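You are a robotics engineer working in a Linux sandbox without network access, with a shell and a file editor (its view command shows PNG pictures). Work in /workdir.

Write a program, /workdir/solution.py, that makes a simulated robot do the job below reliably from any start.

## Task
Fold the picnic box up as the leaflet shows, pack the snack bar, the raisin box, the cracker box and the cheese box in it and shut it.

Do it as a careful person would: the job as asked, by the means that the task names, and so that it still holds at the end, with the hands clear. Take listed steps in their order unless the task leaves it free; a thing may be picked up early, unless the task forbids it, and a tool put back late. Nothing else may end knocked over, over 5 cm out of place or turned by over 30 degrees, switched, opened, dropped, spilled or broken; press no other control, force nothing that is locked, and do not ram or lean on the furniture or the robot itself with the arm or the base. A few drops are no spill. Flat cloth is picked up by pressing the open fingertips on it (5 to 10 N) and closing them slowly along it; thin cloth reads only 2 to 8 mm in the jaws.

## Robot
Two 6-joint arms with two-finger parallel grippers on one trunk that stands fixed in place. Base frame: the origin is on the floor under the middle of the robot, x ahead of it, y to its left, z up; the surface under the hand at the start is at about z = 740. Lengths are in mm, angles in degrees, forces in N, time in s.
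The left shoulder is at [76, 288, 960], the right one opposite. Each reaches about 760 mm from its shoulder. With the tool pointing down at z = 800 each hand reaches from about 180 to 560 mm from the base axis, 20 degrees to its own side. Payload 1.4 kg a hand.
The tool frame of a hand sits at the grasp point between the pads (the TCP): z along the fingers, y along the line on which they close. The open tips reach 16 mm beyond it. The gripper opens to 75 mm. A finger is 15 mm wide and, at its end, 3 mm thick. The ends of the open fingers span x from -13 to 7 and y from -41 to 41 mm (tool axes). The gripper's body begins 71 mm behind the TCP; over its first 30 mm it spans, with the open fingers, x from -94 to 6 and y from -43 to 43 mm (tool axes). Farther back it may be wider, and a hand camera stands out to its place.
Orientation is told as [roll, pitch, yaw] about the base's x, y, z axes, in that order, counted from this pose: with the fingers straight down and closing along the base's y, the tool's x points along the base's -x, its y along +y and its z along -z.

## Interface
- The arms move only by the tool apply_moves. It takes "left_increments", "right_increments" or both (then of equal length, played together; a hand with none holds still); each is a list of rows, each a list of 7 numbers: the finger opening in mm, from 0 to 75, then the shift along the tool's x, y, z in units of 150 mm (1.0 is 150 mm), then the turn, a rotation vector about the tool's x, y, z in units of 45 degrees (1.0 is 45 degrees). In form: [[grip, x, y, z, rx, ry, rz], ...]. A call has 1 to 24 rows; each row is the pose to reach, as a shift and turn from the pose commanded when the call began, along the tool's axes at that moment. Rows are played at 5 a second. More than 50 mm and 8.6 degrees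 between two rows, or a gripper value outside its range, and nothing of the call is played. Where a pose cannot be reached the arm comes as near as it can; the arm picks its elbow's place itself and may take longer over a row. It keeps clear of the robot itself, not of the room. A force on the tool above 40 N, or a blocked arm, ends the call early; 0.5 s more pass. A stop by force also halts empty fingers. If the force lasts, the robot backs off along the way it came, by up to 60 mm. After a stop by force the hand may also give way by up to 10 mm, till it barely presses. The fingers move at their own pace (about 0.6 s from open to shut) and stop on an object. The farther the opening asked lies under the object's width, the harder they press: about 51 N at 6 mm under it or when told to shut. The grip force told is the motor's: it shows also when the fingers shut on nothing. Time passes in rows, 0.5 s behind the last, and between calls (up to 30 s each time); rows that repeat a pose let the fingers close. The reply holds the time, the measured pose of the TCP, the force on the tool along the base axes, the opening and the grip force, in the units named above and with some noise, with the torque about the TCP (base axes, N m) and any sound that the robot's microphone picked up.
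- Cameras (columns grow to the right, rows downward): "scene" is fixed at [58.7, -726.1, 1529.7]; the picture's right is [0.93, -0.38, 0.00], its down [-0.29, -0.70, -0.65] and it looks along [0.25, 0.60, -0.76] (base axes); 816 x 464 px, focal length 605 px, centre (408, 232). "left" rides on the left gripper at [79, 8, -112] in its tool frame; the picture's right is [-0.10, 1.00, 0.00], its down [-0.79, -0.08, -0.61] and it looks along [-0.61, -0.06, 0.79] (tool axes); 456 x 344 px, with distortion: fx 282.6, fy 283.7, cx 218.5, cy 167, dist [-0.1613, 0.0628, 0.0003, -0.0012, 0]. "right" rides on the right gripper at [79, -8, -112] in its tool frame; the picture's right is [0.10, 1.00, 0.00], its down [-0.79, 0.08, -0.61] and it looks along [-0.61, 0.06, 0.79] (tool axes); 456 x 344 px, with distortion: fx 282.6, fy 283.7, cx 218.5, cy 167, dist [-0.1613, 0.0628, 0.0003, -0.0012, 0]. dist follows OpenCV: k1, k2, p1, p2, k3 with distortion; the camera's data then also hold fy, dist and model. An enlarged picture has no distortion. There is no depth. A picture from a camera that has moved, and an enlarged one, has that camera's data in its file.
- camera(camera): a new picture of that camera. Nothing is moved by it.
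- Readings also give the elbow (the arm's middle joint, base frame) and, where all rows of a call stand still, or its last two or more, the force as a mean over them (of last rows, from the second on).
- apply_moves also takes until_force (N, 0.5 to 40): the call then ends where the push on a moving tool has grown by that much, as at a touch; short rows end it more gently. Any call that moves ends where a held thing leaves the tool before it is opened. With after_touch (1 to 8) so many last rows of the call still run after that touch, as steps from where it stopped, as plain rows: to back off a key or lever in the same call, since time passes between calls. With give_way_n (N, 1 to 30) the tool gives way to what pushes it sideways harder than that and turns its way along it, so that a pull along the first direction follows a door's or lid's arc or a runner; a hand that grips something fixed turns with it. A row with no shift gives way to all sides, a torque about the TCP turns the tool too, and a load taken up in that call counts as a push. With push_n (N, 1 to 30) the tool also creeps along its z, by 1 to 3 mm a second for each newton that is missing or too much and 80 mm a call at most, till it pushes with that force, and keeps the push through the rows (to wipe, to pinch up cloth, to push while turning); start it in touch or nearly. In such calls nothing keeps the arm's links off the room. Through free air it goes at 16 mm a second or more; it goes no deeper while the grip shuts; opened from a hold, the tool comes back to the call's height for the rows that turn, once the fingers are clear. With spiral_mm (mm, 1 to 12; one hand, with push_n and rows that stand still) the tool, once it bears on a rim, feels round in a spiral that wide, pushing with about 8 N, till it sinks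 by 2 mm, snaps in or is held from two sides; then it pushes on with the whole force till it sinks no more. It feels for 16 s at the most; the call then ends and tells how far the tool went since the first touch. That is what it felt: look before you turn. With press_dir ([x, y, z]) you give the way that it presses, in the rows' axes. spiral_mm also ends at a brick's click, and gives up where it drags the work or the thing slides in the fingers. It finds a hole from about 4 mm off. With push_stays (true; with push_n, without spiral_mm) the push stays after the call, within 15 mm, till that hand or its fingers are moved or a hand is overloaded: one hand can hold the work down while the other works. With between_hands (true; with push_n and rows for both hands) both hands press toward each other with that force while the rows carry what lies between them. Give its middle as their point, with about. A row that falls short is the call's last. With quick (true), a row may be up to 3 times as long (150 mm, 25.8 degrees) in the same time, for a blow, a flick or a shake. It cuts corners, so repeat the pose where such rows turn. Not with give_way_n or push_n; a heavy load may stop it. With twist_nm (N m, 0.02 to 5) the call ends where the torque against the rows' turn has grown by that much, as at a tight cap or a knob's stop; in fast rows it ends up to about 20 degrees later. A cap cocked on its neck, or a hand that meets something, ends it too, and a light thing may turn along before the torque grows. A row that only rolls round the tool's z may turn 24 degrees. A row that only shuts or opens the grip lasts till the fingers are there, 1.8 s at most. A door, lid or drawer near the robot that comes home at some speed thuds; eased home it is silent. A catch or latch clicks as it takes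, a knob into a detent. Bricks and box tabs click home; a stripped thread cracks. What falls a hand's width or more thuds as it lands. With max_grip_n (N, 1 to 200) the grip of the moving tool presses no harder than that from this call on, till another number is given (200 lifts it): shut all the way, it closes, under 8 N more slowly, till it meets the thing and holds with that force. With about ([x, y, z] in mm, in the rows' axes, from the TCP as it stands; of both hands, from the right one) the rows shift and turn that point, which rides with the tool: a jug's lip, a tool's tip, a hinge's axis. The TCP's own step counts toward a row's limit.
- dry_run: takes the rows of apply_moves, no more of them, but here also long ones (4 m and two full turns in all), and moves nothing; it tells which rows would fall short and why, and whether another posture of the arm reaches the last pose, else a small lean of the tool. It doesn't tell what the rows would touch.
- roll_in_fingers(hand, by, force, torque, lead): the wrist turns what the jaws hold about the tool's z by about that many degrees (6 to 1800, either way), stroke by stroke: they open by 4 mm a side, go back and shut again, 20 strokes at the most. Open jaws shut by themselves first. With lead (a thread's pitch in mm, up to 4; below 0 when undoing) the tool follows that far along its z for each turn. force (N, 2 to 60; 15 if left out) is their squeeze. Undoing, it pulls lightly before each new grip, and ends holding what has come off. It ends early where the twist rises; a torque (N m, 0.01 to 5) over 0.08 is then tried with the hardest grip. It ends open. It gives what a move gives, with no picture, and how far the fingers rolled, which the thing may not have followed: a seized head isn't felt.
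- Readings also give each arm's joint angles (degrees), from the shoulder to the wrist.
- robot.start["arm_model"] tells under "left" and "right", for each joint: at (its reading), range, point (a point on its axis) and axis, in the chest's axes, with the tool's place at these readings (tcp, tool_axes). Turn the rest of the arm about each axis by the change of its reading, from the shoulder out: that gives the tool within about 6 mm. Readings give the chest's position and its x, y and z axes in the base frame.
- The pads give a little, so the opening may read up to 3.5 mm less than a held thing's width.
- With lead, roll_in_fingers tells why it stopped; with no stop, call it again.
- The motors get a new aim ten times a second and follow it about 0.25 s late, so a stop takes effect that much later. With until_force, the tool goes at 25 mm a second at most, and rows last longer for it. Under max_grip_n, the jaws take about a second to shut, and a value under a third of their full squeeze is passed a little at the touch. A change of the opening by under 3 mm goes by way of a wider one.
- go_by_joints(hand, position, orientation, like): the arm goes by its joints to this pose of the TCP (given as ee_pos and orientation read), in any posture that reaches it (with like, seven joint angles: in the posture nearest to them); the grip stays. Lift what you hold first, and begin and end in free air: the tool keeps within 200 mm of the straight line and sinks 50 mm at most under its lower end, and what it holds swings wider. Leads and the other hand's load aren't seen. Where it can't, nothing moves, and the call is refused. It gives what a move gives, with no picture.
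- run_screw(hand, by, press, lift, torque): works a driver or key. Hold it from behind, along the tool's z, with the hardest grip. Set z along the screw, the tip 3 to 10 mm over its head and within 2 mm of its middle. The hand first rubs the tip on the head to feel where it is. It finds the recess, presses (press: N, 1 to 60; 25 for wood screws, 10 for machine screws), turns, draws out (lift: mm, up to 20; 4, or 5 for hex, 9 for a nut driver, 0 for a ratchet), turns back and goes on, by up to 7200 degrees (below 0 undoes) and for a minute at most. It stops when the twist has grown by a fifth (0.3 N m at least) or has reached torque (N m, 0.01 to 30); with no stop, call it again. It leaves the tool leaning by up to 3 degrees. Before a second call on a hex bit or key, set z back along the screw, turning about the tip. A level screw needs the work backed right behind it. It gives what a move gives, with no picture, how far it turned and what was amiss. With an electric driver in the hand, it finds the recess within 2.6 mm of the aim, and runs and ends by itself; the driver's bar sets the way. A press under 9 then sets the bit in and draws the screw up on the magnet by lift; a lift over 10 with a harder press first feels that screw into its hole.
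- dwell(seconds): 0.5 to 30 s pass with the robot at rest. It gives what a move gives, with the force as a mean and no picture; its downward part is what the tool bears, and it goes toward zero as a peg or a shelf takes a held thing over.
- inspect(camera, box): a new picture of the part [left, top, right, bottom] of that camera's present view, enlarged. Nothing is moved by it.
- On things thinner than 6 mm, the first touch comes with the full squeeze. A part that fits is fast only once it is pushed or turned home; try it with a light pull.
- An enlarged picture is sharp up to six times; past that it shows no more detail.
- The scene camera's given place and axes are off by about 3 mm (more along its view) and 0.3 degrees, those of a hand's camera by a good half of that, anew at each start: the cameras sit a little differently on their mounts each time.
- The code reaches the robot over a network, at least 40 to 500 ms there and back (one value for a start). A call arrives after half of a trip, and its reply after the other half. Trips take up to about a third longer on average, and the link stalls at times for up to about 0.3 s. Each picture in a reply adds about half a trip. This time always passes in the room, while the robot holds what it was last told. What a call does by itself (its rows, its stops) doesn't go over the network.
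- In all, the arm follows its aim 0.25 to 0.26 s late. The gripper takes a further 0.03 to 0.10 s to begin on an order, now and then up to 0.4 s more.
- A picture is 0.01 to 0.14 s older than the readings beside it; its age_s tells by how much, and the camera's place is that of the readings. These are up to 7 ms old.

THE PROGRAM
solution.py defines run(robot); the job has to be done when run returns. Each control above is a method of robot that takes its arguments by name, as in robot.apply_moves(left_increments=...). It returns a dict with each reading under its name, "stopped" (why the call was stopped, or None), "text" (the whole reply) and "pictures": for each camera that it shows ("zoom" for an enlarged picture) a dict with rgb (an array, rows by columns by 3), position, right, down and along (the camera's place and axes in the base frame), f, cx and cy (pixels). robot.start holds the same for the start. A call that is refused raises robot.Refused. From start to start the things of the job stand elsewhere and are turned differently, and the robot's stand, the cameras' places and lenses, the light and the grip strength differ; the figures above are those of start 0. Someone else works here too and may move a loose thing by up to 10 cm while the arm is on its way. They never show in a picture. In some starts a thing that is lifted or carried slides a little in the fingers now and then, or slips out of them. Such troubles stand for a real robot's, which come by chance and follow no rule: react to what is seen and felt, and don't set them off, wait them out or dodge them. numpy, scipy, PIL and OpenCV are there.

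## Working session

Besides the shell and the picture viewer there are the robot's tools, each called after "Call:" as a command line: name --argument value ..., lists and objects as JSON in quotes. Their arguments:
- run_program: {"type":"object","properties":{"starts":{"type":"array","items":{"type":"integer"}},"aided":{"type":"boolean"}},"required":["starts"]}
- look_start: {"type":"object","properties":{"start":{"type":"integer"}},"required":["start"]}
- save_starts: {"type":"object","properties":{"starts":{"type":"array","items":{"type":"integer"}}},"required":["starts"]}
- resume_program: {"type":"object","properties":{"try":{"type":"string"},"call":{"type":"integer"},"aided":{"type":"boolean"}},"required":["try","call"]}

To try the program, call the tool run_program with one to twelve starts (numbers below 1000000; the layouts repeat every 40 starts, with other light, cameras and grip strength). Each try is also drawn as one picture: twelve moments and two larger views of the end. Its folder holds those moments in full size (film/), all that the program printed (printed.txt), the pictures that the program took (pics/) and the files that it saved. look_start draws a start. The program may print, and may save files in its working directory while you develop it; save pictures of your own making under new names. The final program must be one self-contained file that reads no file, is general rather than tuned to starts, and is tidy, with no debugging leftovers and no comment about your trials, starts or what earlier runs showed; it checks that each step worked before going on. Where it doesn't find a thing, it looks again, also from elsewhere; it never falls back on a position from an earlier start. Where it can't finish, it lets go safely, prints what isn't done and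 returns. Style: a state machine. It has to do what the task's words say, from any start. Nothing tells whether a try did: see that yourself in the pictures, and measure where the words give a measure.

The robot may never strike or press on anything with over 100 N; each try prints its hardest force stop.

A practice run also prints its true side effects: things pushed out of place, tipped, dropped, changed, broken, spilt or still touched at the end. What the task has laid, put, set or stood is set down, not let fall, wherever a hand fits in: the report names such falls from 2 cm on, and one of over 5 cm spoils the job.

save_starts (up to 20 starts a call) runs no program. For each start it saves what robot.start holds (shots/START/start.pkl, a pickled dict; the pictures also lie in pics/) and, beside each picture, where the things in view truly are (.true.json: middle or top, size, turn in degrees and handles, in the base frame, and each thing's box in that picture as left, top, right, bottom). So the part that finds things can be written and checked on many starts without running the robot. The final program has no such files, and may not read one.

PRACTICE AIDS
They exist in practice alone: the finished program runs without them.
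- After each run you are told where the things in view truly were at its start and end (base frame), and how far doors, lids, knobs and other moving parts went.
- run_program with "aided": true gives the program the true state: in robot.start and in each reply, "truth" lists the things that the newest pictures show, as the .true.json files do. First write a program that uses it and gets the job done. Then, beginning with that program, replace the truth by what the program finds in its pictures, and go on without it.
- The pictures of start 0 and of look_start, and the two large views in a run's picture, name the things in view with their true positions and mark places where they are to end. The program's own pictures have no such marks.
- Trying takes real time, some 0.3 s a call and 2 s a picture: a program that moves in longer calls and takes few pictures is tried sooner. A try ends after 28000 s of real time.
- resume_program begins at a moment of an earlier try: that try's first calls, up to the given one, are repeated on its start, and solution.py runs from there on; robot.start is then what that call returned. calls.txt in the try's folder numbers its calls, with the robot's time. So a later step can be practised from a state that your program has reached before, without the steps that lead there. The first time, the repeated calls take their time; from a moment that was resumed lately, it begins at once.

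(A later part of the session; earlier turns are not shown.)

```bash
cd /workdir; sed -n 380,740p src/skills.py
```

```text
    # ---- the back and front walls, which are turned by their ears

    def edge_pose(self, hand, end, lift, clear=0.0, z=0.0, push=0.0, down=0.0):
        """One finger pad beside the free edge of a back ear (end 1) or front ear (end -1) that is lifted by so much."""
        point = self.box.at(end * 91, hand.side * (105 + np.sqrt(62.2 ** 2 - lift ** 2) + clear), lift + z + 0.3)
        pose = tip_at(point, tool_axes(self.box, hand.side, 4), 66.0, self.box.way(0, hand.side, 0))
        return pushing(pose, self.box.way(0, -hand.side * push, -lift / 62.2 * push - down))

    def ear_height(self, hand, end):
        """How high an ear's free edge is over the table."""
        return self.box.on(wall_and_ear(hand, end)[1], end * 105, hand.side * 167)[0][2] - TABLE - BOARD / 2

    def pry(self, hand, end, place):
        """Hold the blank down at a place, and lift an ear's edge by the friction of one finger pad till it stays off the table."""
        def at(*args):
            return self.edge_pose(hand, end, *args)

        ear = wall_and_ear(hand, end)[1]
        self.hold(self.other(hand), place, at(0, 18, 35 + self.ear_height(hand, end)))
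        self.measure([self.look(hand)])
        for _ in range(4):
            if self.ear_height(hand, end) > 13:
                return
            self.move({hand: [at(0, 18, 30), at(0, 8, 7)]}, 10)
            self.true_up(hand)
            self.touch(hand, at(0, 8))
            self.move({hand: [at(0, 8, 0, 0, 4), at(0, 0, 0, 7, 5), at(0, 0, 0, 7, 5), at(0, 0, 0, 10, 14), at(0, 0, 0, 10, 14)]}, 3)
            self.note("pry in")
            self.move({hand: [at(0, 0, 0, 10, down) for down in (11, 8, 5, 2)] + [at(z, 0, 0, 10) for z in np.linspace(2.5, 48, 19)]})
            self.note("pry top")
            self.move({hand: [at(48), at(48, 20), at(42, 28)]}, 9)
            self.box.folds[ear] = 18
            self.measure([self.look(hand)], ear)
        require(self.ear_height(hand, end) > 13, "the %s does not come off the table" % ear)

    def twist_pose(self, hand, end, angle, fold, lift=0.0, box=None):
        """The fingers on an ear of the back wall (end 1) or the front wall (end -1), with wall and ear at these angles."""
        box = box or self.box
        slant, radius, out = (28, 38, 39) if end > 0 else (35, 42, 35)
        radial, along, _ = ear_axes(box, hand.side, end, angle, fold)
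        R = axes(-cos(slant) * along - sin(slant) * radial, -end * radial)
        return tip_at(box.at(end * 66.5, hand.side * 105, BOARD / 2 + lift) + radius * radial + out * along, R)

    def pinch_ear(self, hand, end):
        """Get one finger under an ear that stands off the table, and take the ear between the pads."""
        angle, fold = (self.box.folds[name] for name in wall_and_ear(hand, end))
        handy = np.interp(angle, (0, 40, 84), (55, 46, 5) if end > 0 else (42, 36, 1))
        self.twisted = (angle, handy if angle < FLAT else np.clip(handy, fold - 15, fold + 15), 0)
        pose, edge = self.twist_pose(hand, end, *self.twisted), self.ear_height(hand, end)
        tip, low = self.box.local(tip_of(pose)), edge - min(19, 0.55 * edge)

        def lower_finger(out, z, grip):
            return tip_at(self.box.at(tip[0], tip[1] + hand.side * out, z), pose.R, grip, -EZ)

        if angle < FLAT:
            path = [lower_finger(62, low + 18, 70), lower_finger(56, low, 70), lower_finger(20, low - 1, 70),
                    lower_finger(10, low + 6, 45), lower_finger(3, tip[2] - 3, 16), pose._replace(grip=8)]
        else:
            path = [drawn_back(pose._replace(grip=60), distance) for distance in (60, 45, 0)]
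        self.travel({hand: path[0]})
        self.move({hand: path[1:2]}, 8)
        self.true_up(hand)
        self.move({hand: path[2:]}, 8)
        self.set_grip(hand, 0)
        self.note("pinched", self.opening(hand))
        require(self.holds(hand), "the ear is not in the fingers")

    def twist(self, hand, end, stops, push=0.0):
        """Turn a wall by its ear through stops: the wall's angle, the ear's angle, the box's lift and, if it is to move, its pose."""
        path, last = [], np.r_[self.twisted, self.box.x, self.box.y, self.box.yaw]
        for stop in stops:
            stop = np.r_[stop, last[len(stop):]]
            for row in np.linspace(last, stop, int(abs(stop[0] - last[0]) / 9) + 2)[1:]:
                box = self.box.toward(row[3:], 1)
                path.append(pushing(self.twist_pose(hand, end, *row[:3], box), push * box.way(-end * sin(row[0]), 0, cos(row[0]))))
            last = stop
        self.box, self.twisted = box.folded(dict(zip(wall_and_ear(hand, end), last))), last[:3]
        self.move({hand: path}, 12, 5)
        self.note("twist", last[0], self.opening(hand), self.reading[hand.name + "_wrist_torque"])
        require(self.holds(hand), "the ear has slipped from the fingers")

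    def thumb_pose(self, hand, angle, clear=0.0, force=0.0):
        """The shut fingers on the outside of the back wall, which is folded far over."""
        radial, normal = self.box.way(cos(angle), 0, sin(angle)), self.box.way(sin(angle), 0, -cos(angle))
        point = self.box.at(66.5, hand.side * 50, BOARD / 2) + 50 * radial + (4 + clear) * normal
        return pushing(tip_at(point, tool_axes(self.box, hand.side, 25, 0, 90)), -force * unit(normal + EZ))

    def thumb_back_wall(self, hand, thumb):
        """While one hand holds the back wall far over by its ear, press the crease with the other, so that the wall stays up."""
        self.travel({thumb: self.thumb_pose(thumb, 148, 22)})
        self.move({thumb: [self.thumb_pose(thumb, 148), self.thumb_pose(thumb, 152, 0, 10)]}, 7)
        self.move({thumb: [self.thumb_pose(thumb, 156, 0, 18)], hand: [self.twist_pose(hand, 1, 158, -42)]})
        self.wait(5)
        self.note("creased")
        self.move({thumb: [self.thumb_pose(thumb, 150), self.thumb_pose(thumb, 148, 30)], hand: [self.twist_pose(hand, 1, 148, -38)] * 2}, 10)
        self.travel({thumb: self.rest_pose(thumb)})

    def leave_ear(self, hand):
        clear = drawn_back(hand.pose()._replace(grip=30), 45)
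        self.set_grip(hand, 30)
        self.move({hand: [clear, shifted(clear, 30 * EZ)]})

    # ---- the ears and the side walls

    def ear_pose(self, hand, end, angle, force=0.0, clear=0.0):
        """The shut fingers behind an ear of the upright back wall (end 1) or front wall (end -1), with that ear at this angle."""
        back = ((-25, 57, 20, 150), (15, 56, 24, 143), (46, 55, 28, 88), (62, 50, 26, 84), (150, 47, 28, 75))
        front = ((0, 25, 0, 145), (40, 25, 3, 180), (90, 25, 12, 180))
        R = tool_axes(self.box, hand.side, *blend(angle, back if end > 0 else front))
        radial, along, normal = ear_axes(self.box, hand.side, end, self.box.folds[wall_and_ear(hand, end)[0]], angle)
        point = self.box.at(end * 66.5, hand.side * 105, BOARD / 2) + 36 * radial + 43 * along
        return pushing(tip_at(point - (bulge(R, normal, 13 if end > 0 and angle >= 0 else 19) + 1.5 + clear) * normal, R), force * normal)

    def fold_ear(self, hand, end):
        """Sweep an ear in, and far past the right angle, so that it stays in."""
        start, crease = (-26, 150) if end > 0 else (-8, 144)
        self.take_rim(self.other(hand), shifted(self.ear_pose(hand, end, start, 0, 10), self.box.way(0, hand.side * 50, 25)))
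        self.move({hand: [self.ear_pose(hand, end, start, 0, clear) for clear in (10, 0)]}, 14)
        self.move({hand: [self.ear_pose(hand, end, a, np.clip(a / 8, 0, 3)) for a in range(start + 8, 105, 8)]})
        self.follow_rim()
        self.move({hand: [self.ear_pose(hand, end, a, 3) for a in np.linspace(112, crease, 6)]})
        self.wait(3)
        self.note("creased")
        self.box.folds[wall_and_ear(hand, end)[1]] = EAR_IN
        path = [self.ear_pose(hand, end, a) for a in (125, 105, 85, 70)]
        self.move({hand: path + [shifted(path[-1], self.box.way(0, hand.side * 45, 35))]})

    def rise_pose(self, hand, angle, radius=None, clear=0.0):
        """The shut fingers under a side wall that stands at this angle."""
        radius = radius or np.interp(angle, (20, 50), (116, 108))
        normal = self.box.way(0, -hand.side * sin(angle), cos(angle))
        point = self.box.at(-22, hand.side * (108.2 + radius * cos(angle)), BOARD / 2 + radius * sin(angle)) - (4.5 + clear) * normal
        pose = tip_at(point, tool_axes(self.box, hand.side, *blend(angle, ((20, 50, 0), (70, 45, 14)))))
        return pushing(pose, (not clear) * np.clip(angle / 10 - 1, 0, 2) * normal)

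    def scoop_side(self, hand):
        """Lift the box by its front wall, get the fingers under the flat side wall, and crease that wall upward."""
        holder = self.other(hand)
        angle, lift = (84, 30) if hand.side < 0 else (88, 24)
        self.take_rim(holder, shifted(self.rise_pose(hand, 4, 155), 25 * EZ))
        self.measure([self.look(hand)])
        self.move({hand: [self.rise_pose(hand, 4, 150)], holder: [self.rim_pose(holder, angle, lift=lift)]}, 8)
        self.move({hand: [self.rise_pose(hand, 4.5, 120), self.rise_pose(hand, 12, 120)]}, 10)
        self.move({hand: [self.rise_pose(hand, a, 120) for a in (13, 14, 15)],
                   holder: [self.rim_pose(holder, angle, lift=6), self.rim_pose(holder, angle), self.rim_pose(holder, angle, down=10)]}, 6)
        self.note("under")
        self.follow_rim()
        self.move({hand: [self.rise_pose(hand, 16)], holder: [self.rim_pose(holder, angle, down=10)]})
        self.move({hand: [self.rise_pose(hand, a) for a in range(18, 91, 6)]})
        self.note("upright")
        self.move({hand: [self.rise_pose(hand, a) for a in (75, 60, 45)] + [self.rise_pose(hand, 42, 145, 15)]})
        self.box.folds[hand.name + " outer"] = 43
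        self.follow_rim()

    def nudge_back_wall(self, hand):
        """Tip the back wall forward by the lid's wing: while it leans back, its ear is too high for a side wall to roll over."""
        path = []
        for angle in (70, 80, 90, 102, 85, 74):
            point, face = self.box.folded({"back": angle}).on("lid", 205, hand.side * 125, -8)
            up, outward, inside = face[:, 0], hand.side * face[:, 1], face[:, 2]
            path.append(tip_at(point, axes(-cos(25) * outward - sin(25) * up - 0.15 * inside, -up)))
        self.take_rim(self.other(hand), drawn_back(path[0], 55))
        self.move({hand: path[:4]}, 14)
        self.note("nudged")
        self.move({hand: path[4:] + [drawn_back(path[-1], 55)]}, 14)
        self.box.folds["back"] = 86

    def roll_pose(self, hand, angle):
        """One finger on the inner wall, which is rolled over by this angle, the other outside the outer wall.

        It first presses close to the wall's top, so that the outer crease takes most of the fold and later drives the tabs in."""
        radius, top, lean, force = blend(angle, ((0, 42, 0, 45, 2.5), (30, 34, 27, 45, 4), (60, 24, 54, 45, 6), (90, 16, 82, 42, 9), (112, 16, 98, 36, 10),
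                                                 (126, 31, 98, 22, 6), (140, 45, 98, 8, 3), (155, 52, 95, 2, 1), (166, 52, 82, 0, 0), (180, 52, 72, 0, 0)))
        way, normal = vec(-sin(angle), cos(angle)), vec(-cos(angle), -sin(angle))
        inner = vec(108.2 - 6.9 * sin(top), 64.6 + 6.9 * cos(top)) + radius * way - np.interp(angle, (0, 90), (4.5, 1.5)) * normal
        grip = (110.5 - inner[0]) / cos(lean) if angle >= 105 else np.interp(angle, (5, 40, 105), (0, 55, 33))
        pose = tip_at(self.box.at(-22, hand.side * inner[0], inner[1]), tool_axes(self.box, hand.side, lean, 17), grip, self.box.way(0, -hand.side, 0))
        return pushing(pose, force * self.box.way(0, hand.side * normal[0], normal[1]))

    def cradle_pose(self, hand, angle, clear=0.0):
        """One finger under the outer wall, which stands at this angle, the other over the inner wall, which is already bent over."""
        normal = self.box.way(0, -hand.side * sin(angle), cos(angle))
        point = self.box.at(-22, hand.side * (108.2 + 45 * cos(angle)), BOARD / 2 + 45 * sin(angle)) - (3 + clear) * normal
        return tip_at(point, tool_axes(self.box, hand.side, np.interp(angle, (50, 90), (60, 45)), 17), 75, -normal)

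    def roll_wall(self, hand):
        """Push a creased side wall upright, and roll its inner part over the ears."""
        holder, (outer, top, inner) = self.other(hand), (self.box.folds[hand.name + name] for name in (" outer", " top", " inner"))
        bent = top + inner > 50
        behind = self.cradle_pose if bent else self.rise_pose
        self.take_rim(holder, drawn_back(behind(hand, outer, clear=14), 40))
        self.move({hand: [behind(hand, outer, clear=14)] + [behind(hand, a) for a in np.linspace(outer, 90, 9)]})
        self.follow_rim()
        self.box.folds["front"] = 88
        self.move({hand: [behind(hand, 90)], holder: [self.rim_pose(holder, 88, down=12)]})
        self.note("upright")
        self.move({hand: [self.roll_pose(hand, a) for a in range(102 if bent else 6, 115, 6)]})
        self.wait(2)
        self.note("held")
        self.move({hand: [self.roll_pose(hand, a) for a in range(120, 157, 6)]})
        self.tab(hand)

    def seat_tabs(self, hand):
        """Squeeze the rolled wall shut, and ease the grip so that its tabs sink into their slots; gives the wall's place across the box."""
        home, self.clicks = self.roll_pose(hand, 180)._replace(grip=0), 0
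        self.move({hand: [pushing(self.roll_pose(hand, a), 3 * EZ)._replace(grip=0) for a in (162, 171, 180)] + [shifted(home, 3 * EZ)] * 4})
        middle = self.box.local(self.felt_tip(hand))[1]
        home = tip_at(self.box.at(-22, middle, 15), rot(self.box.way(hand.side, 0, 0), 1.5) @ self.felt_pose(hand).R)
        self.note("squeezed", middle)
        for opening in (8.5, 7.3, 9.2):
            self.tab(hand)
            eased = [pushing(shifted(home, (3 - 8 * share) * EZ), self.box.way(0, 1.5 * hand.side, -share * (78 - 8 * opening)))._replace(grip=opening)
                     for share in np.linspace(0, 1, 10)]
            self.move({hand: eased + [eased[-1]] * 3 + [eased[4], eased[1]]})
            self.tab(hand)
            if not self.clicks:
                self.move({hand: [home._replace(grip=13), shifted(home, 4 * EZ)._replace(grip=13)] + [shifted(home, 3 * EZ)] * 4})
            if self.clicks:
                break
        self.move({hand: [home._replace(grip=18), shifted(home, 66 * EZ)._replace(grip=18)]}, 16, 8)
        require(self.clicks, "the tabs do not click")
        return middle

    def press_top(self, hand, middle):
        """Press on the top of a rolled wall, so that its tabs go all the way home."""
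        top = tip_at(self.box.at(-17, middle - 3 * hand.side, 67), tool_axes(self.box, hand.side, 0, 17), 4)
        self.take_rim(self.other(hand), shifted(top, 12 * EZ))
        self.true_up(hand)
        self.move({hand: [top, pushing(top, self.box.way(0, -hand.side, -24))]}, 5)
        self.tab(hand)
        self.move({hand: [top, shifted(top, 30 * EZ)]}, 14)

    # ---- the lid

    def tuck_pose(self, hand, lid, tuck, grip=0.0, down=0.0):
        """The fingers astride the end of the tuck flap, with the lid and the flap at these angles."""
        point, R = self.box.folded({"lid": lid, "tuck": tuck}).on("tuck", 293, hand.side * 62)
        radial, outward = R[:, 0], hand.side * R[:, 1]
        return pushing(tip_at(point, axes(-cos(55) * radial - sin(55) * outward, outward), grip), -down * EZ)

    def take_tuck(self, hand, beside):
        """Hold the open lid by its tuck flap, while the other hand goes to a pose beside it."""
        astride = self.tuck_pose(hand, self.box.folds["lid"], self.box.folds["tuck"], 64)
        self.travel({hand: drawn_back(astride, 50), self.other(hand): beside})
        self.move({hand: [astride]}, 14)
        self.set_grip(hand, 0)
        self.note("tuck held", self.opening(hand))
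        require(self.holds(hand), "the tuck flap is not in the fingers")
        self.box.folds.update({"lid": 0, "tuck": 0})
        self.move({hand: [self.tuck_pose(hand, 0, 0, down=6)]})

    def leave_tuck(self, hand, tuck):
        self.box.folds["tuck"] = tuck
        self.move({hand: [self.tuck_pose(hand, 0, tuck)]})
        self.set_grip(hand, 40)
        self.move({hand: [drawn_back(self.tuck_pose(hand, 0, tuck, 40), 55)]})

    def wing_pose(self, hand, angle, clear=0.0):
        """One finger on the outside of a wing that is folded by this angle, the other behind the lid."""
        hinge, R = self.box.on("lid", 211, hand.side * 96.5)
        up, outward, inside = R[:, 0], hand.side * R[:, 1], R[:, 2]
        normal = cos(angle) * inside - sin(angle) * outward
        point = hinge + 42 * (cos(angle) * outward + sin(angle) * inside) - (1.5 + 3 * max(cos(angle), 0) + 2 * sin(angle) + clear) * normal
        grip = (point - hinge) @ inside + np.interp(angle, (90, 125), (6, 1.5)) if angle > 90 else 48
        pose = tip_at(point, axes(-cos(25) * outward - sin(25) * up, -up), grip, inside)
        return pushing(pose, np.interp(angle, (0, 20, 100, 140), (0, 3, 3, 0)) * normal)

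    def fold_wing(self, hand):
        """Sweep a wing in and squeeze it against the lid, so that it stays in."""
        self.take_tuck(self.other(hand), drawn_back(self.wing_pose(hand, 0, 22), 45))
        self.move({hand: [self.wing_pose(hand, 0, 22)]})
        self.move({hand: [self.wing_pose(hand, a) for a in range(0, 161, 8)]})
        self.wait(3)
        self.note("creased")
        last = pushing(self.wing_pose(hand, 80))
        self.move({hand: [self.wing_pose(hand, a) for a in (140, 120, 100)] + [last, drawn_back(last, 45)]})
        self.box.folds[hand.name + " wing"] = 90
        self.leave_tuck(self.other(hand), 0)

    def face_pose(self, hand, panel, radius, lid=0.0, tuck=0.0, force=0.0, clear=0.0, drag=0.0):
        """The shut fingers on the outside of a panel at this distance from its crease, with lid and tuck flap at these angles."""
        hinge, way = PANELS[panel][1:3]
        point, face = self.box.folded({"lid": lid, "tuck": tuck}).on(panel, *(hinge + radius * way)[:2], 0)
        lean = {"back": (45, -14), "front": (30, 41), "tuck": blend(lid + tuck, ((50, 36, 12), (110, 31, 15), (170, 26, 28)))}[panel]
        R = tool_axes(self.box, hand.side, *lean, 90)
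        corners = np.array([(x, y, 0) for x in (5.5, -5.5) for y in (-2.5, 2.5)]) @ R.T
        pose = tip_at(point - corners[(corners @ face[:, 2]).argmax()] - clear * face[:, 2], R)
        return pushing(pose, force * face[:, 2] + drag * face[:, 0])

    def crease_lid(self, hand):
        """Push the lid down by its tuck flap, so that it stays half shut."""
        def on_tuck(*args):
            return self.face_pose(hand, "tuck", *args)

        self.travel({hand: on_tuck(18, 0, 51, 0, 25)})
        self.move({hand: [on_tuck(18, 0, 51), on_tuck(18, 5, 58, 4)]}, 8)
        self.move({hand: [on_tuck(18, a, 58, np.interp(a, (10, 50), (4, 2)), 0, np.interp(a, (30, 60), (0, 1))) for a in (10, 20, 30, 40, 50, 56, 62)]}, 12)
        self.wait(2)
        self.note("lowering")
        self.move({hand: [on_tuck(18, 50, 55), on_tuck(18, 38, 53), on_tuck(25, 32, 51, 0, 15)]}, 14)
        self.box.folds.update({"lid": 35, "tuck": 51})

    def corner_axes(self, hand, lid, slope):
        """Tool axes for open fingers whose line falls by this slope from the lid toward its tuck flap, and the way they point."""
        inward, outward = self.box.way(sin(lid + slope - 90), 0, -cos(lid + slope - 90)), self.box.way(0, hand.side, 0)
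        return axes(cos(26) * inward - sin(26) * outward, outward), inward

    def corner_pose(self, hand, lid, tuck, radius, force=0.0, drag=0.0, clear=0.0):
        """One finger on the tuck flap at this distance from its crease, the other over the lid."""
        point, face = self.box.folded({"lid": lid, "tuck": tuck}).on("tuck", 259 + radius, 0, 0)
        R, inward = self.corner_axes(hand, lid, 53)
        return pushing(tip_at(point - (2.4 + clear) * inward, R, 46, self.box.way(-1, 0, 0)), force * face[:, 2] + drag * face[:, 0])

    def press_pose(self, hand, lid, slope, grip, force):
        """One finger on the lid, the other beyond its edge."""
        point, face = self.box.folded({"lid": lid}).on("lid", 224, 0, 0)
        R, inward = self.corner_axes(hand, lid, slope)
        return pushing(tip_at(point - 2.4 * inward, R, grip, self.box.way(1, 0, 0)), force * face[:, 2])

    def shift_box(self, u):
        self.box.x, self.box.y = self.box.at(u, 0, 0)[:2]

    def back_up(self, hand, stop):
        """Set one hand behind the box as a stop, and feel with the other where the front wall is."""
        self.travel({stop: self.face_pose(stop, "back", 46, clear=25), hand: self.face_pose(hand, "front", 52, clear=14)})
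        self.box.folds["back"] = 90
        self.move({stop: [self.face_pose(stop, "back", 46), self.face_pose(stop, "back", 46, force=2)],
                   hand: [self.face_pose(hand, "front", 52, clear=5), self.face_pose(hand, "front", 52, force=4)]}, 5)
        self.note("felt")
        self.shift_box((self.felt_tip(hand) - tip_of(hand.pose())) @ self.box.way(1, 0, 0))

    def tuck_in(self, hand, stop):
        """Lead the tuck flap in behind the front wall while the lid comes down, and press the lid shut."""
        backed, extra = self.box.local(self.felt_tip(stop))[0], np.zeros(3)
        way_up = [self.face_pose(hand, "front", 60, clear=22), tip_at(self.box.at(-108, 0, 195), self.face_pose(hand, "tuck", 0, 90, 60).R)]
        self.move({hand: way_up + [self.corner_pose(hand, 35, 51, 40, clear=22)]}, 25)
        self.true_up(hand)
        course = ((0, 35, 51, 40, 0, 0), (1, 47, 60, 40, 1.5, 0), (2, 54, 75, 38, 3.5, -0.6), (3, 56, 92, 37, 5, 0), (4, 58, 104, 38, 5, 1.5),
                  (5, 60, 110, 39, 5, 2), (6, 65, 110, 39, 5, 2.5), (7, 71, 104, 38, 4, 2.5))
        for k in range(len(course)):
            path = [self.corner_pose(hand, *blend(k - part, course)) for part in (0.67, 0.33, 0)]
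            self.move({hand: [pushing(pose, pose.push + extra) for pose in path],
                       stop: [pushing(stop.pose(), self.box.way(-max(1.5, pose.push @ self.box.way(1, 0, 0)), 0, 0)) for pose in path]}, 10)
            self.shift_box(self.box.local(self.felt_tip(stop))[0] - backed)
            off = self.box.local(self.felt_tip(hand)) - self.box.local(tip_of(self.corner_pose(hand, *course[k][1:])))
            extra = np.clip(extra - self.box.way(*(off * vec(0.3, 0.1, 0.3))), -4, 4)
            self.note("tuck", k, off, extra, self.box.x)
        self.move({hand: [self.press_pose(hand, *row) for row in ((72, 40, 54, 3), (76, 15, 60, 4), (82, 3, 60, 5))], stop: [pushing(stop.pose())] * 3}, 12)
        self.note("free")
        self.move({hand: [self.press_pose(hand, 92, -3, 60, 12)]}, 6)
        self.wait(6)
        self.note("shut")
        last = self.press_pose(hand, 90, -3, 60, 0)
        self.move({hand: [shifted(last, z * EZ) for z in (0, 10, 110)], stop: [self.face_pose(stop, "back", 46, clear=clear) for clear in (0, 5, 30)]}, 12)
        self.box.folds.update({"lid": 90, "tuck": 90})
```

```bash
cd /workdir; cat src/base.py src/hand.py src/rig.py
```

```text
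import re
from collections import Counter, namedtuple
from contextlib import suppress

import cv2
import numpy as np
from scipy.spatial.transform import Rotation as Rot

DOWN = np.diag([-1.0, 1.0, -1.0])
HANDS = ("left", "right")
EX, EY, EZ = np.eye(3)
Pose = namedtuple("Pose", "p R grip push", defaults=[np.zeros(3)])


class Trouble(Exception):
    """A step did not work out."""


def require(condition, trouble):
    if not condition:
        raise Trouble(trouble)


def vec(*a):
    return np.array(a, float)


def cos(deg):
    return np.cos(np.radians(deg))


def sin(deg):
    return np.sin(np.radians(deg))


def unit(v):
    return np.asarray(v, float) / np.linalg.norm(v)


def rot(axis, deg):
    return cv2.Rodrigues(unit(axis) * np.radians(deg))[0]


def expm(w):
    return cv2.Rodrigues(np.asarray(w, float))[0]


def logm(R):
    return cv2.Rodrigues(R)[0].ravel()


def axes(z, x):
    """Tool axes with the fingers along z and the camera's side as near to x as can be."""
    z = unit(z)
    x = unit(x - z * (z @ np.asarray(x, float)))
    return np.column_stack([x, np.cross(z, x), z])


class Arm:
    """Kinematics of one arm, in the base frame."""

    def __init__(self, start, hand):
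        m = start["arm_model"][hand]
        C, c = np.array(start["chest axes"]).T, np.array(start["chest position"])
        use = [0, 1, 3, 4, 5, 6]
        self.q0 = np.array(m["at"])[use]
        self.lo, self.hi = (np.array(m["range"])[use] + (2, -2)).T
        self.point = np.array(m["point"])[use] @ C.T + c
        self.axis = np.array([unit(a) for a in np.array(m["axis"])[use] @ C.T])
        self.tcp = C @ m["tcp"] + c
        self.tool = Rot.from_matrix(C @ np.array(m["tool_axes"]).T).as_matrix()

    def chain(self, q):
        R, t, points, dirs = np.eye(3), np.zeros(3), [], []
        for p, a, d in zip(self.point, self.axis, np.radians(q - self.q0)):
            points.append(R @ p + t)
            dirs.append(R @ a)
            R = R @ expm(a * d)
            t = points[-1] - R @ p
        return R @ self.tcp + t, R @ self.tool, np.array(points), np.array(dirs)

    def solve(self, p, R, q=None):
        """Joint angles for a pose, and by how much they miss it (mm and degrees); at a joint's end the turn gives way."""
        q = self.q0.copy() if q is None else q.copy()
        for _ in range(40):
            p1, R1, points, dirs = self.chain(q)
            e = np.r_[p - p1, 40 * cv2.Rodrigues(R @ R1.T)[0].ravel()]
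            J = np.vstack([np.cross(dirs, p1 - points).T, 40 * dirs.T])
            d = np.linalg.solve(J.T @ J + 10 * np.eye(6), J.T @ e)
            J[:, ((q <= self.lo) & (d < 0)) | ((q >= self.hi) & (d > 0))] = 0
            d = np.degrees(np.linalg.solve(J.T @ J + 10 * np.eye(6), J.T @ e))
            if np.abs(d).max() < 0.01:
                break
            q = np.clip(q + d * min(1, 20 / np.abs(d).max()), self.lo, self.hi)
        return q, np.linalg.norm(e[:3]) + np.degrees(np.linalg.norm(e[3:]) / 40)


def read_pose(reading, name):
    turn = Rot.from_euler("xyz", reading[name + "_orientation"], degrees=True).as_matrix()
    return np.array(reading[name + "_ee_pos"], float), turn @ DOWN


def find_tip(view, px):
    """The apex of a dark fingertip near this pixel, or None."""
    x, y = np.round(px).astype(int)
    patch = cv2.resize(view.light[y - 16:y + 20, x - 18:x + 18], None, fx=4, fy=4)
    finger, ground = np.percentile(patch[100:], 10), np.percentile(patch[:60], 25)
    if ground < 1.5 * finger + 5:
        return None
    labels = cv2.connectedComponents((patch < (finger + ground) / 2).astype(np.uint8))[1]
    mask = labels == np.bincount(labels[-1], minlength=2)[1:].argmax() + 1
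    top = np.argmax(mask.sum(1) >= 12)
    if not 4 <= top < 100 or mask[top + 12].sum() > 48:
        return None
    return vec(x - 18, y - 16) + (vec(np.nonzero(mask[top:top + 10])[1].mean(), top) - 1.5) / 4


class Hand:
    """One arm with its gripper and camera, and what is known of the errors of its readings.

    The errors are: offsets of the six joints, a shift of the base, the sag of three joints, and the camera's seat."""

    SPREAD = vec(0.7, 0.7, 0.7, 3, 3, 3, 15, 5, 4, 0.4, 0.5, 0.5, 1.5, 1.5, 1.5, 0.25, 0.25, 0.25)
    STIFFNESS = vec(220, 280, 180, 25, 17, 7)

    def __init__(self, start, name):
        self.name, self.side = name, 1 if name == "left" else -1
        self.arm = Arm(start, name)
        self.errors = np.zeros(len(self.SPREAD))
        self.aim = read_pose(start, name)
        self.q = self.arm.solve(*self.aim)[0]
        self.grip, self.goal, self.load = start[name + "_opening"], None, np.zeros((0, 4))
        view = View(start["pictures"][name])
        self.eye, self.eye_axes = (view.p - self.aim[0]) @ self.aim[1], view.R @ self.aim[1]
        self.cast = colour_cast(view.rgb)

    def true_pose(self, p, R, q, errors=None):
        """Where the tool truly is when it reads p and R, at the joint angles q."""
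        e = self.errors if errors is None else errors
        p0, R0, points, dirs = self.arm.chain(q)
        masses = np.array([(points[1] + points[2]) / 2, (points[2] + points[3]) / 2, points[4], p0 + R0 @ vec(-43, 0, -130)])
        share = vec(1.4, 1.0, 0.45, 0.9) * (np.arange(6)[:, None] < vec(2, 3, 4, 6))
        lever = share @ masses - share.sum(1)[:, None] * points
        torque = 0.0098 * (lever[:, 0] * dirs[:, 1] - lever[:, 1] * dirs[:, 0])
        dq = e[:6] + vec(0, 0, 0, 0.2, 0.15, 0.2) * np.tanh(torque / 0.05)
        dq[1:4] += (e[9:12] + vec(0.2, 1.2, 0.3)) * torque[1:4] / vec(8, 5, 1.5)
        p1, R1 = self.arm.chain(q + dq)[:2]
        return p + p1 - p0 + e[6:9], R1 @ R0.T @ R

    def command(self, p, R, q):
        """The pose to ask for so that the tool truly comes to p and R, its joint angles, and by how much they miss."""
        pc, Rc = p, R
        for _ in range(3):
            q, miss = self.arm.solve(pc, Rc, q)
            pt, Rt = self.true_pose(pc, Rc, q)
            pc, Rc = pc + p - pt, R @ Rt.T @ Rc
        return pc, Rot.from_matrix(Rc).as_matrix(), q, miss

    def pose(self):
        """The true pose that the hand is told to keep."""
        return self.goal or Pose(*self.true_pose(*self.aim, self.q), self.grip)

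    def increments(self, rows):
        """The robot's rows for these rows of (joint angles, opening), whose last becomes the hand's aim."""
        (p0, R0), self.goal, out = self.aim, None, []
        for self.q, self.grip in rows:
            self.aim = p, R = self.arm.chain(self.q)[:2]
            out.append(np.r_[np.clip(self.grip, 0, 75), (p - p0) @ R0 / 150, np.degrees(logm(R0.T @ R)) / 45].tolist())
        return out

    def strain(self, q, force):
        """By how much the joints must be told to go on for the fingertips to push with this force."""
        p, R, points, dirs = self.arm.chain(q)
        return np.degrees(np.cross(dirs, p + 16 * R[:, 2] - points) @ force / 1000 / self.STIFFNESS)

    def balls(self, q=None, grip=None):
        q = self.q if q is None else q
        balls = arm_balls(self.arm, q + self.errors[:6], self.name, self.grip if grip is None else grip, self.load)
        return balls + np.r_[self.errors[6:9] - 3 * EZ, 0]

    def reading_of(self, view):
        R = view.R.T @ self.eye_axes
        p = view.p - R @ self.eye
        return p, R, self.arm.solve(p, R, self.q)[0]

    def tip_pixels(self, view, errors):
        """Where the tips of the open fingers are to be seen."""
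        tips = np.array([(4.7, -39.85, 16), (4.7, 39.85, 16)])
        return view.project(tips, self.eye_axes @ expm(np.radians(errors[15:18])), self.eye + errors[12:15])[0]

    def tips_in(self, views):
        """Where the tips of the open fingers are seen, or None."""
        found = [[find_tip(view, px) for px in self.tip_pixels(view, 0 * self.errors)] for view in views]
        found = [pair for pair in found if all(px is not None for px in pair)]
        return np.median(found, 0) if len(found) > 1 else None

    def camera(self, reading, errors=None):
        """The true axes and place of the hand's camera at this reading."""
        e = self.errors if errors is None else errors
        p, R = self.true_pose(*reading, e)
        return self.eye_axes @ expm(np.radians(e[15:18])) @ R.T, p + R @ (self.eye + e[12:15])


def calibrate(sightings, hands, box):
    """Find both arms' errors and the box's pose from where the cameras saw themselves to be.

    A sighting is (hand or None for the scene camera, reading, view, shift and turn, weight).
    Gives the box, the scene camera's shift and turn, and the disagreement left in each sighting."""
    n = len(Hand.SPREAD)
    spread = np.r_[Hand.SPREAD, Hand.SPREAD, 4, 4, 4, 0.3, 0.3, 0.3, 30, 30, 10]
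    jitter = np.diag(vec(0.6, 0.6, 0.6, 0.2, 0.2, 0.2) ** 2)
    views = [[s[2] for s in sightings if s[0] is hand] for hand in hands]
    tips = [hand.tips_in(seen) for hand, seen in zip(hands, views)]
    roots = [np.linalg.cholesky(np.linalg.inv(np.linalg.inv(s[4]) + jitter)).T for s in sightings]

    def errors(x):
        turn, centre, out = rot(EZ, x[-1]), box.at(0, 0, 0), []
        for (hand, reading, view, moved, _), root in zip(sightings, roots):
            if hand is None:
                R, p = view.R @ expm(np.radians(x[2 * n + 3:2 * n + 6])).T, view.p + x[2 * n:2 * n + 3]
            else:
                R, p = hand.camera(reading, x[hands.index(hand) * n:][:n])
            R, p = R @ turn, centre + turn.T @ (p - centre - vec(x[-3], x[-2], 0))
            model = np.r_[p + 150 * R[2] - view.p - 150 * view.R[2], np.degrees(cv2.Rodrigues(R.T @ view.R)[0].ravel())]
            out.append(root @ (model - moved))
        for i, hand in enumerate(hands):
            if tips[i] is not None:
                out.append((hand.tip_pixels(views[i][0], x[i * n:][:n]) - tips[i]).ravel() / 0.7)
        return np.concatenate(out)

    x = np.zeros(len(spread))
    for soft in (50, 8, 3):
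        x = settle(errors, x, spread, soft, 2)[0]
    for i, hand in enumerate(hands):
        hand.errors = x[i * n:][:n]
    return Box(box.x + x[-3], box.y + x[-2], box.yaw + x[-1]), x[2 * n:2 * n + 6], np.abs(errors(x)[:6 * len(sightings)]).reshape(-1, 6).max(1)


class Rig:
    """Moves the two hands and takes pictures, in true poses, and knows what is in the way."""

    MARGINS = vec(18, 14, 45, 60, 14, 10)

    def __init__(self, robot):
        self.robot, self.reading = robot, robot.start
        self.hands = [Hand(robot.start, name) for name in HANDS]
        self.scene_error = np.zeros(6)
        self.box, self.snacks = None, {}
        self.worker, self.clicks = self.hands[0], 0

    def note(self, *words, **more): pass

    def other(self, hand):
        return self.hands[hand is self.hands[0]]

    def play(self, rows, **options):
        """Play rows of (joint angles, opening) for each hand. Card that slips from between the fingers is no reason to stop."""
        for _ in range(40):
            count = max(len(r) for r in rows.values())
            size = int(np.ceil(count / np.ceil(count / 24)))
            rows = {hand: r + r[-1:] * (count - len(r)) for hand, r in rows.items()}
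            increments = {hand.name + "_increments": hand.increments(r[:size]) for hand, r in rows.items()}
            try:
                self.reading = self.robot.apply_moves(**increments, **options)
            except self.robot.Refused as refusal:
                self.reading = {**self.reading, "heard": None, "stopped": "refused (%s)" % refusal}
            self.clicks += str(self.reading.get("heard")).count("click")
            stopped = self.reading["stopped"] or ""
            if stopped or any("out of reach" in key for key in self.reading):
                still = {hand: (hand.q, hand.goal) for hand in self.hands if stopped and hand not in rows}
                for hand in [*rows, *still]:
                    self.take_reading(hand)
                row = re.search(r"row (\d+).*left the tool", stopped)
                require(row and not any(len(hand.load) for hand in rows), "a move was cut short, " + (stopped or "out of reach"))
                for hand, (q, goal) in still.items():
                    self.play({hand: self.joint_rows(hand, [(hand.q, hand.grip), (q, hand.grip)])})
                    hand.goal = goal
                row = min(int(row[1]), size) - 1
                rows = {hand: self.joint_rows(hand, [(hand.q, r[row][1]), r[row]]) + r[row + 1:] for hand, r in rows.items()}
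            elif size == count:
                return
            else:
                rows = {hand: r[size:] for hand, r in rows.items()}
        raise Trouble("a move does not come to its end")

    def take_reading(self, hand):
        hand.q = hand.arm.solve(*read_pose(self.reading, hand.name), hand.q)[0]
        hand.aim, hand.goal = hand.arm.chain(hand.q)[:2], None

    def joint_rows(self, hand, stops, step=44, turn=8.2):
        """Rows that lead by straight lines of the joints through these (joint angles, opening)."""
        rows = []
        for (q0, g0), (q1, g1) in zip(stops, stops[1:]):
            poses = [hand.arm.chain(q0 + (q1 - q0) * k)[:2] for k in np.linspace(0, 1, 5)]
            need = max(max(np.linalg.norm(b[0] - a[0]) / step, np.degrees(np.linalg.norm(logm(a[1].T @ b[1]))) / turn)
                       for a, b in zip(poses, poses[1:]))
            n = max(1, int(np.ceil(4 * need)))
            rows += [(q0 + (q1 - q0) * k / n, g0 + (g1 - g0) * k / n) for k in range(1, n + 1)]
        return rows

    def move(self, paths, step=20.0, turn=6.0, **options):
        """Lead each hand by straight lines through its poses, all in step."""
        stops = {hand: [(hand.q, hand.grip)] for hand in paths}
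        legs = [list(zip([hand.pose()] + path, path)) for hand, path in paths.items()]
        for pairs in zip(*legs):
            need = max(max(np.linalg.norm(b.p - a.p) / step, np.degrees(np.linalg.norm(logm(a.R.T @ b.R))) / turn,
                           np.linalg.norm((b.push - a.push) * vec(1, 1, 0.4)) / 2.5) for a, b in pairs)
            n = max(1, int(np.ceil(need - 0.01)))
            for hand, (a, b) in zip(paths, pairs):
                for k in np.arange(1, n + 1) / n:
                    q = hand.command(a.p + (b.p - a.p) * k, a.R @ expm(logm(a.R.T @ b.R) * k), stops[hand][-1][0])[2]
                    stops[hand].append((q + hand.strain(q, a.push + (b.push - a.push) * k), a.grip + (b.grip - a.grip) * k))
        self.play({hand: self.joint_rows(hand, s) for hand, s in stops.items()}, **options)
        for hand, path in paths.items():
            hand.goal = path[-1]

    def felt_pose(self, hand):
        """The true pose of the hand by its last reading."""
        return Pose(*hand.true_pose(*read_pose(self.reading, hand.name), hand.q), self.opening(hand))

    def felt_tip(self, hand):
        return tip_of(self.felt_pose(hand))

    def opening(self, hand):
        return self.reading[hand.name + "_opening"]

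    def holds(self, hand):
        """Whether something keeps the fingers from closing as far as they are told to."""
        return self.opening(hand) > hand.grip + 0.7

    def force(self, hand):
        return np.array(self.reading[hand.name + "_wrist_force"])

    def lag(self, hand):
        """How far the hand is from where it is told to be."""
        return read_pose(self.reading, hand.name)[0] - hand.aim[0]

    def true_up(self, hand):
        """In free air: make up for what the hand has fallen short of its command."""
        if np.linalg.norm(self.lag(hand)) > 3.5:
            goal = hand.q, hand.grip
            self.take_reading(hand)
            self.play({hand: self.joint_rows(hand, [(hand.q, hand.grip), goal])})

    def set_grip(self, hand, grip, **options):
        self.play({hand: [(hand.q, grip)] * 2}, **options)

    def wait(self, seconds):
        self.reading = self.robot.dwell(seconds=seconds)

    def room(self, hand, q, grip, others=None):
        """The arm's distances from table, box, stand, other arm and snacks, and how far its elbow is from straight."""
        balls = hand.balls(q, grip)
        out = np.r_[np.full(5, 500.0), q[2] - hand.arm.lo[2]]
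        out[0] = (balls[:, 2] - balls[:, 3]).min() - TABLE
        out[2] = stand_gap(balls[4:])
        out[3] = gap(balls, self.other(hand).balls() if others is None else others)
        if self.box is not None:
            out[1] = card_gaps(balls[6:], self.box).min()
        if self.snacks:
            out[4] = gap(balls, np.vstack([snack.balls() for snack in self.snacks.values()]))
        return out

    def reach(self, hand, pose, miss=1.5):
        """Joint angles for a pose, or None if the arm can't take it."""
        q, off = hand.command(pose.p, pose.R, hand.arm.q0)[2:]
        return q if off <= miss else None

    def plan(self, hand, pose):
        """Rows that take the hand through free air to a pose, or None."""
        here, start = hand.pose(), (hand.q, hand.grip)
        goal = (hand.command(pose.p, pose.R, hand.arm.q0)[2], pose.grip)
        others = self.other(hand).balls()
        least = np.minimum(self.MARGINS, np.minimum(self.room(hand, *start, others), self.room(hand, *goal, others)) - 2)

        def aside(a, shift):
            return hand.command(a.p + shift, a.R, hand.arm.q0)[2], a.grip

        def free(a, b):
            n = int(np.abs(b[0] - a[0]).max() / 2.5) + 2
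            shares = sorted(np.arange(1, n + 1) / n, key=lambda k: abs(k - 0.5))
            return all((self.room(hand, a[0] + (b[0] - a[0]) * k, a[1] + (b[1] - a[1]) * k, others) >= least).all() for k in shares)

        shifts = [vec(x, hand.side * y, z) for x, y, z in ((0, 0, 45), (0, 45, 45), (0, 0, 100), (-50, 60, 80), (0, 130, 90), (-60, 0, 170), (0, 200, 160))]
        leave = [start] + [s for s in (aside(here, d) for d in shifts + [-70 * here.R[:, 2]]) if free(start, s)]
        enter = [goal] + [s for s in (aside(pose, d) for d in shifts + [-70 * pose.R[:, 2]]) if free(s, goal)]
        home = (hand.command(*self.rest_pose(hand)[:2], hand.arm.q0)[2], pose.grip)
        ways = [[start, a] + via + [b, goal] for a in leave for b in enter for via in ([], [home])]
        for way in sorted(ways, key=lambda w: sum(np.abs(b[0] - a[0]).max() for a, b in zip(w, w[1:]))):
            if all(free(a, b) for a, b in zip(way[1:-2], way[2:-1])):
                return self.joint_rows(hand, way[:1] + [b for a, b in zip(way, way[1:]) if b is not a])
        return None

    def rest_pose(self, hand, grip=None):
        return Pose(vec(310, hand.side * 460, 900), axes(-EZ, vec(-1, hand.side * 0.3, 0)), hand.grip if grip is None else grip)

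    def travel(self, goals, **options):
        """Take hands through free air to their poses: together if they keep clear of each other, else in turn."""
        plans = {hand: self.plan(hand, pose) for hand, pose in goals.items()}
        if len(plans) == 2:
            (a, rows_a), (b, rows_b) = plans.items()
            if not (rows_a and rows_b) or any(
                    gap(a.balls(*rows_a[min(i, len(rows_a) - 1)]), b.balls(*rows_b[min(i, len(rows_b) - 1)])) < self.MARGINS[3]
                    for i in range(max(len(rows_a), len(rows_b)))):
                for hand in sorted(goals, key=lambda h: -gap(h.balls(self.reach(h, goals[h], 50)), self.other(h).balls())):
                    self.travel({hand: goals[hand]}, **options)
                return
        require(all(plans.values()), "there is no free way for the %s hand" % next(iter(plans)).name)
        self.play(plans, **options)

    def look(self, hand, true=True):
        """A picture of a hand's camera, or of the scene camera for None."""
        name = hand.name if hand else "scene"
        picture = self.robot.camera(camera=name)["pictures"][name]
        if hand is None:
            view = View(picture)
            if true:
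                view.R, view.p = view.R @ expm(np.radians(self.scene_error[3:])).T, view.p + self.scene_error[:3]
            return view
        view = View(picture, hand.cast)
        if true:
            view.R, view.p = hand.camera(hand.reading_of(view))
        return view
```

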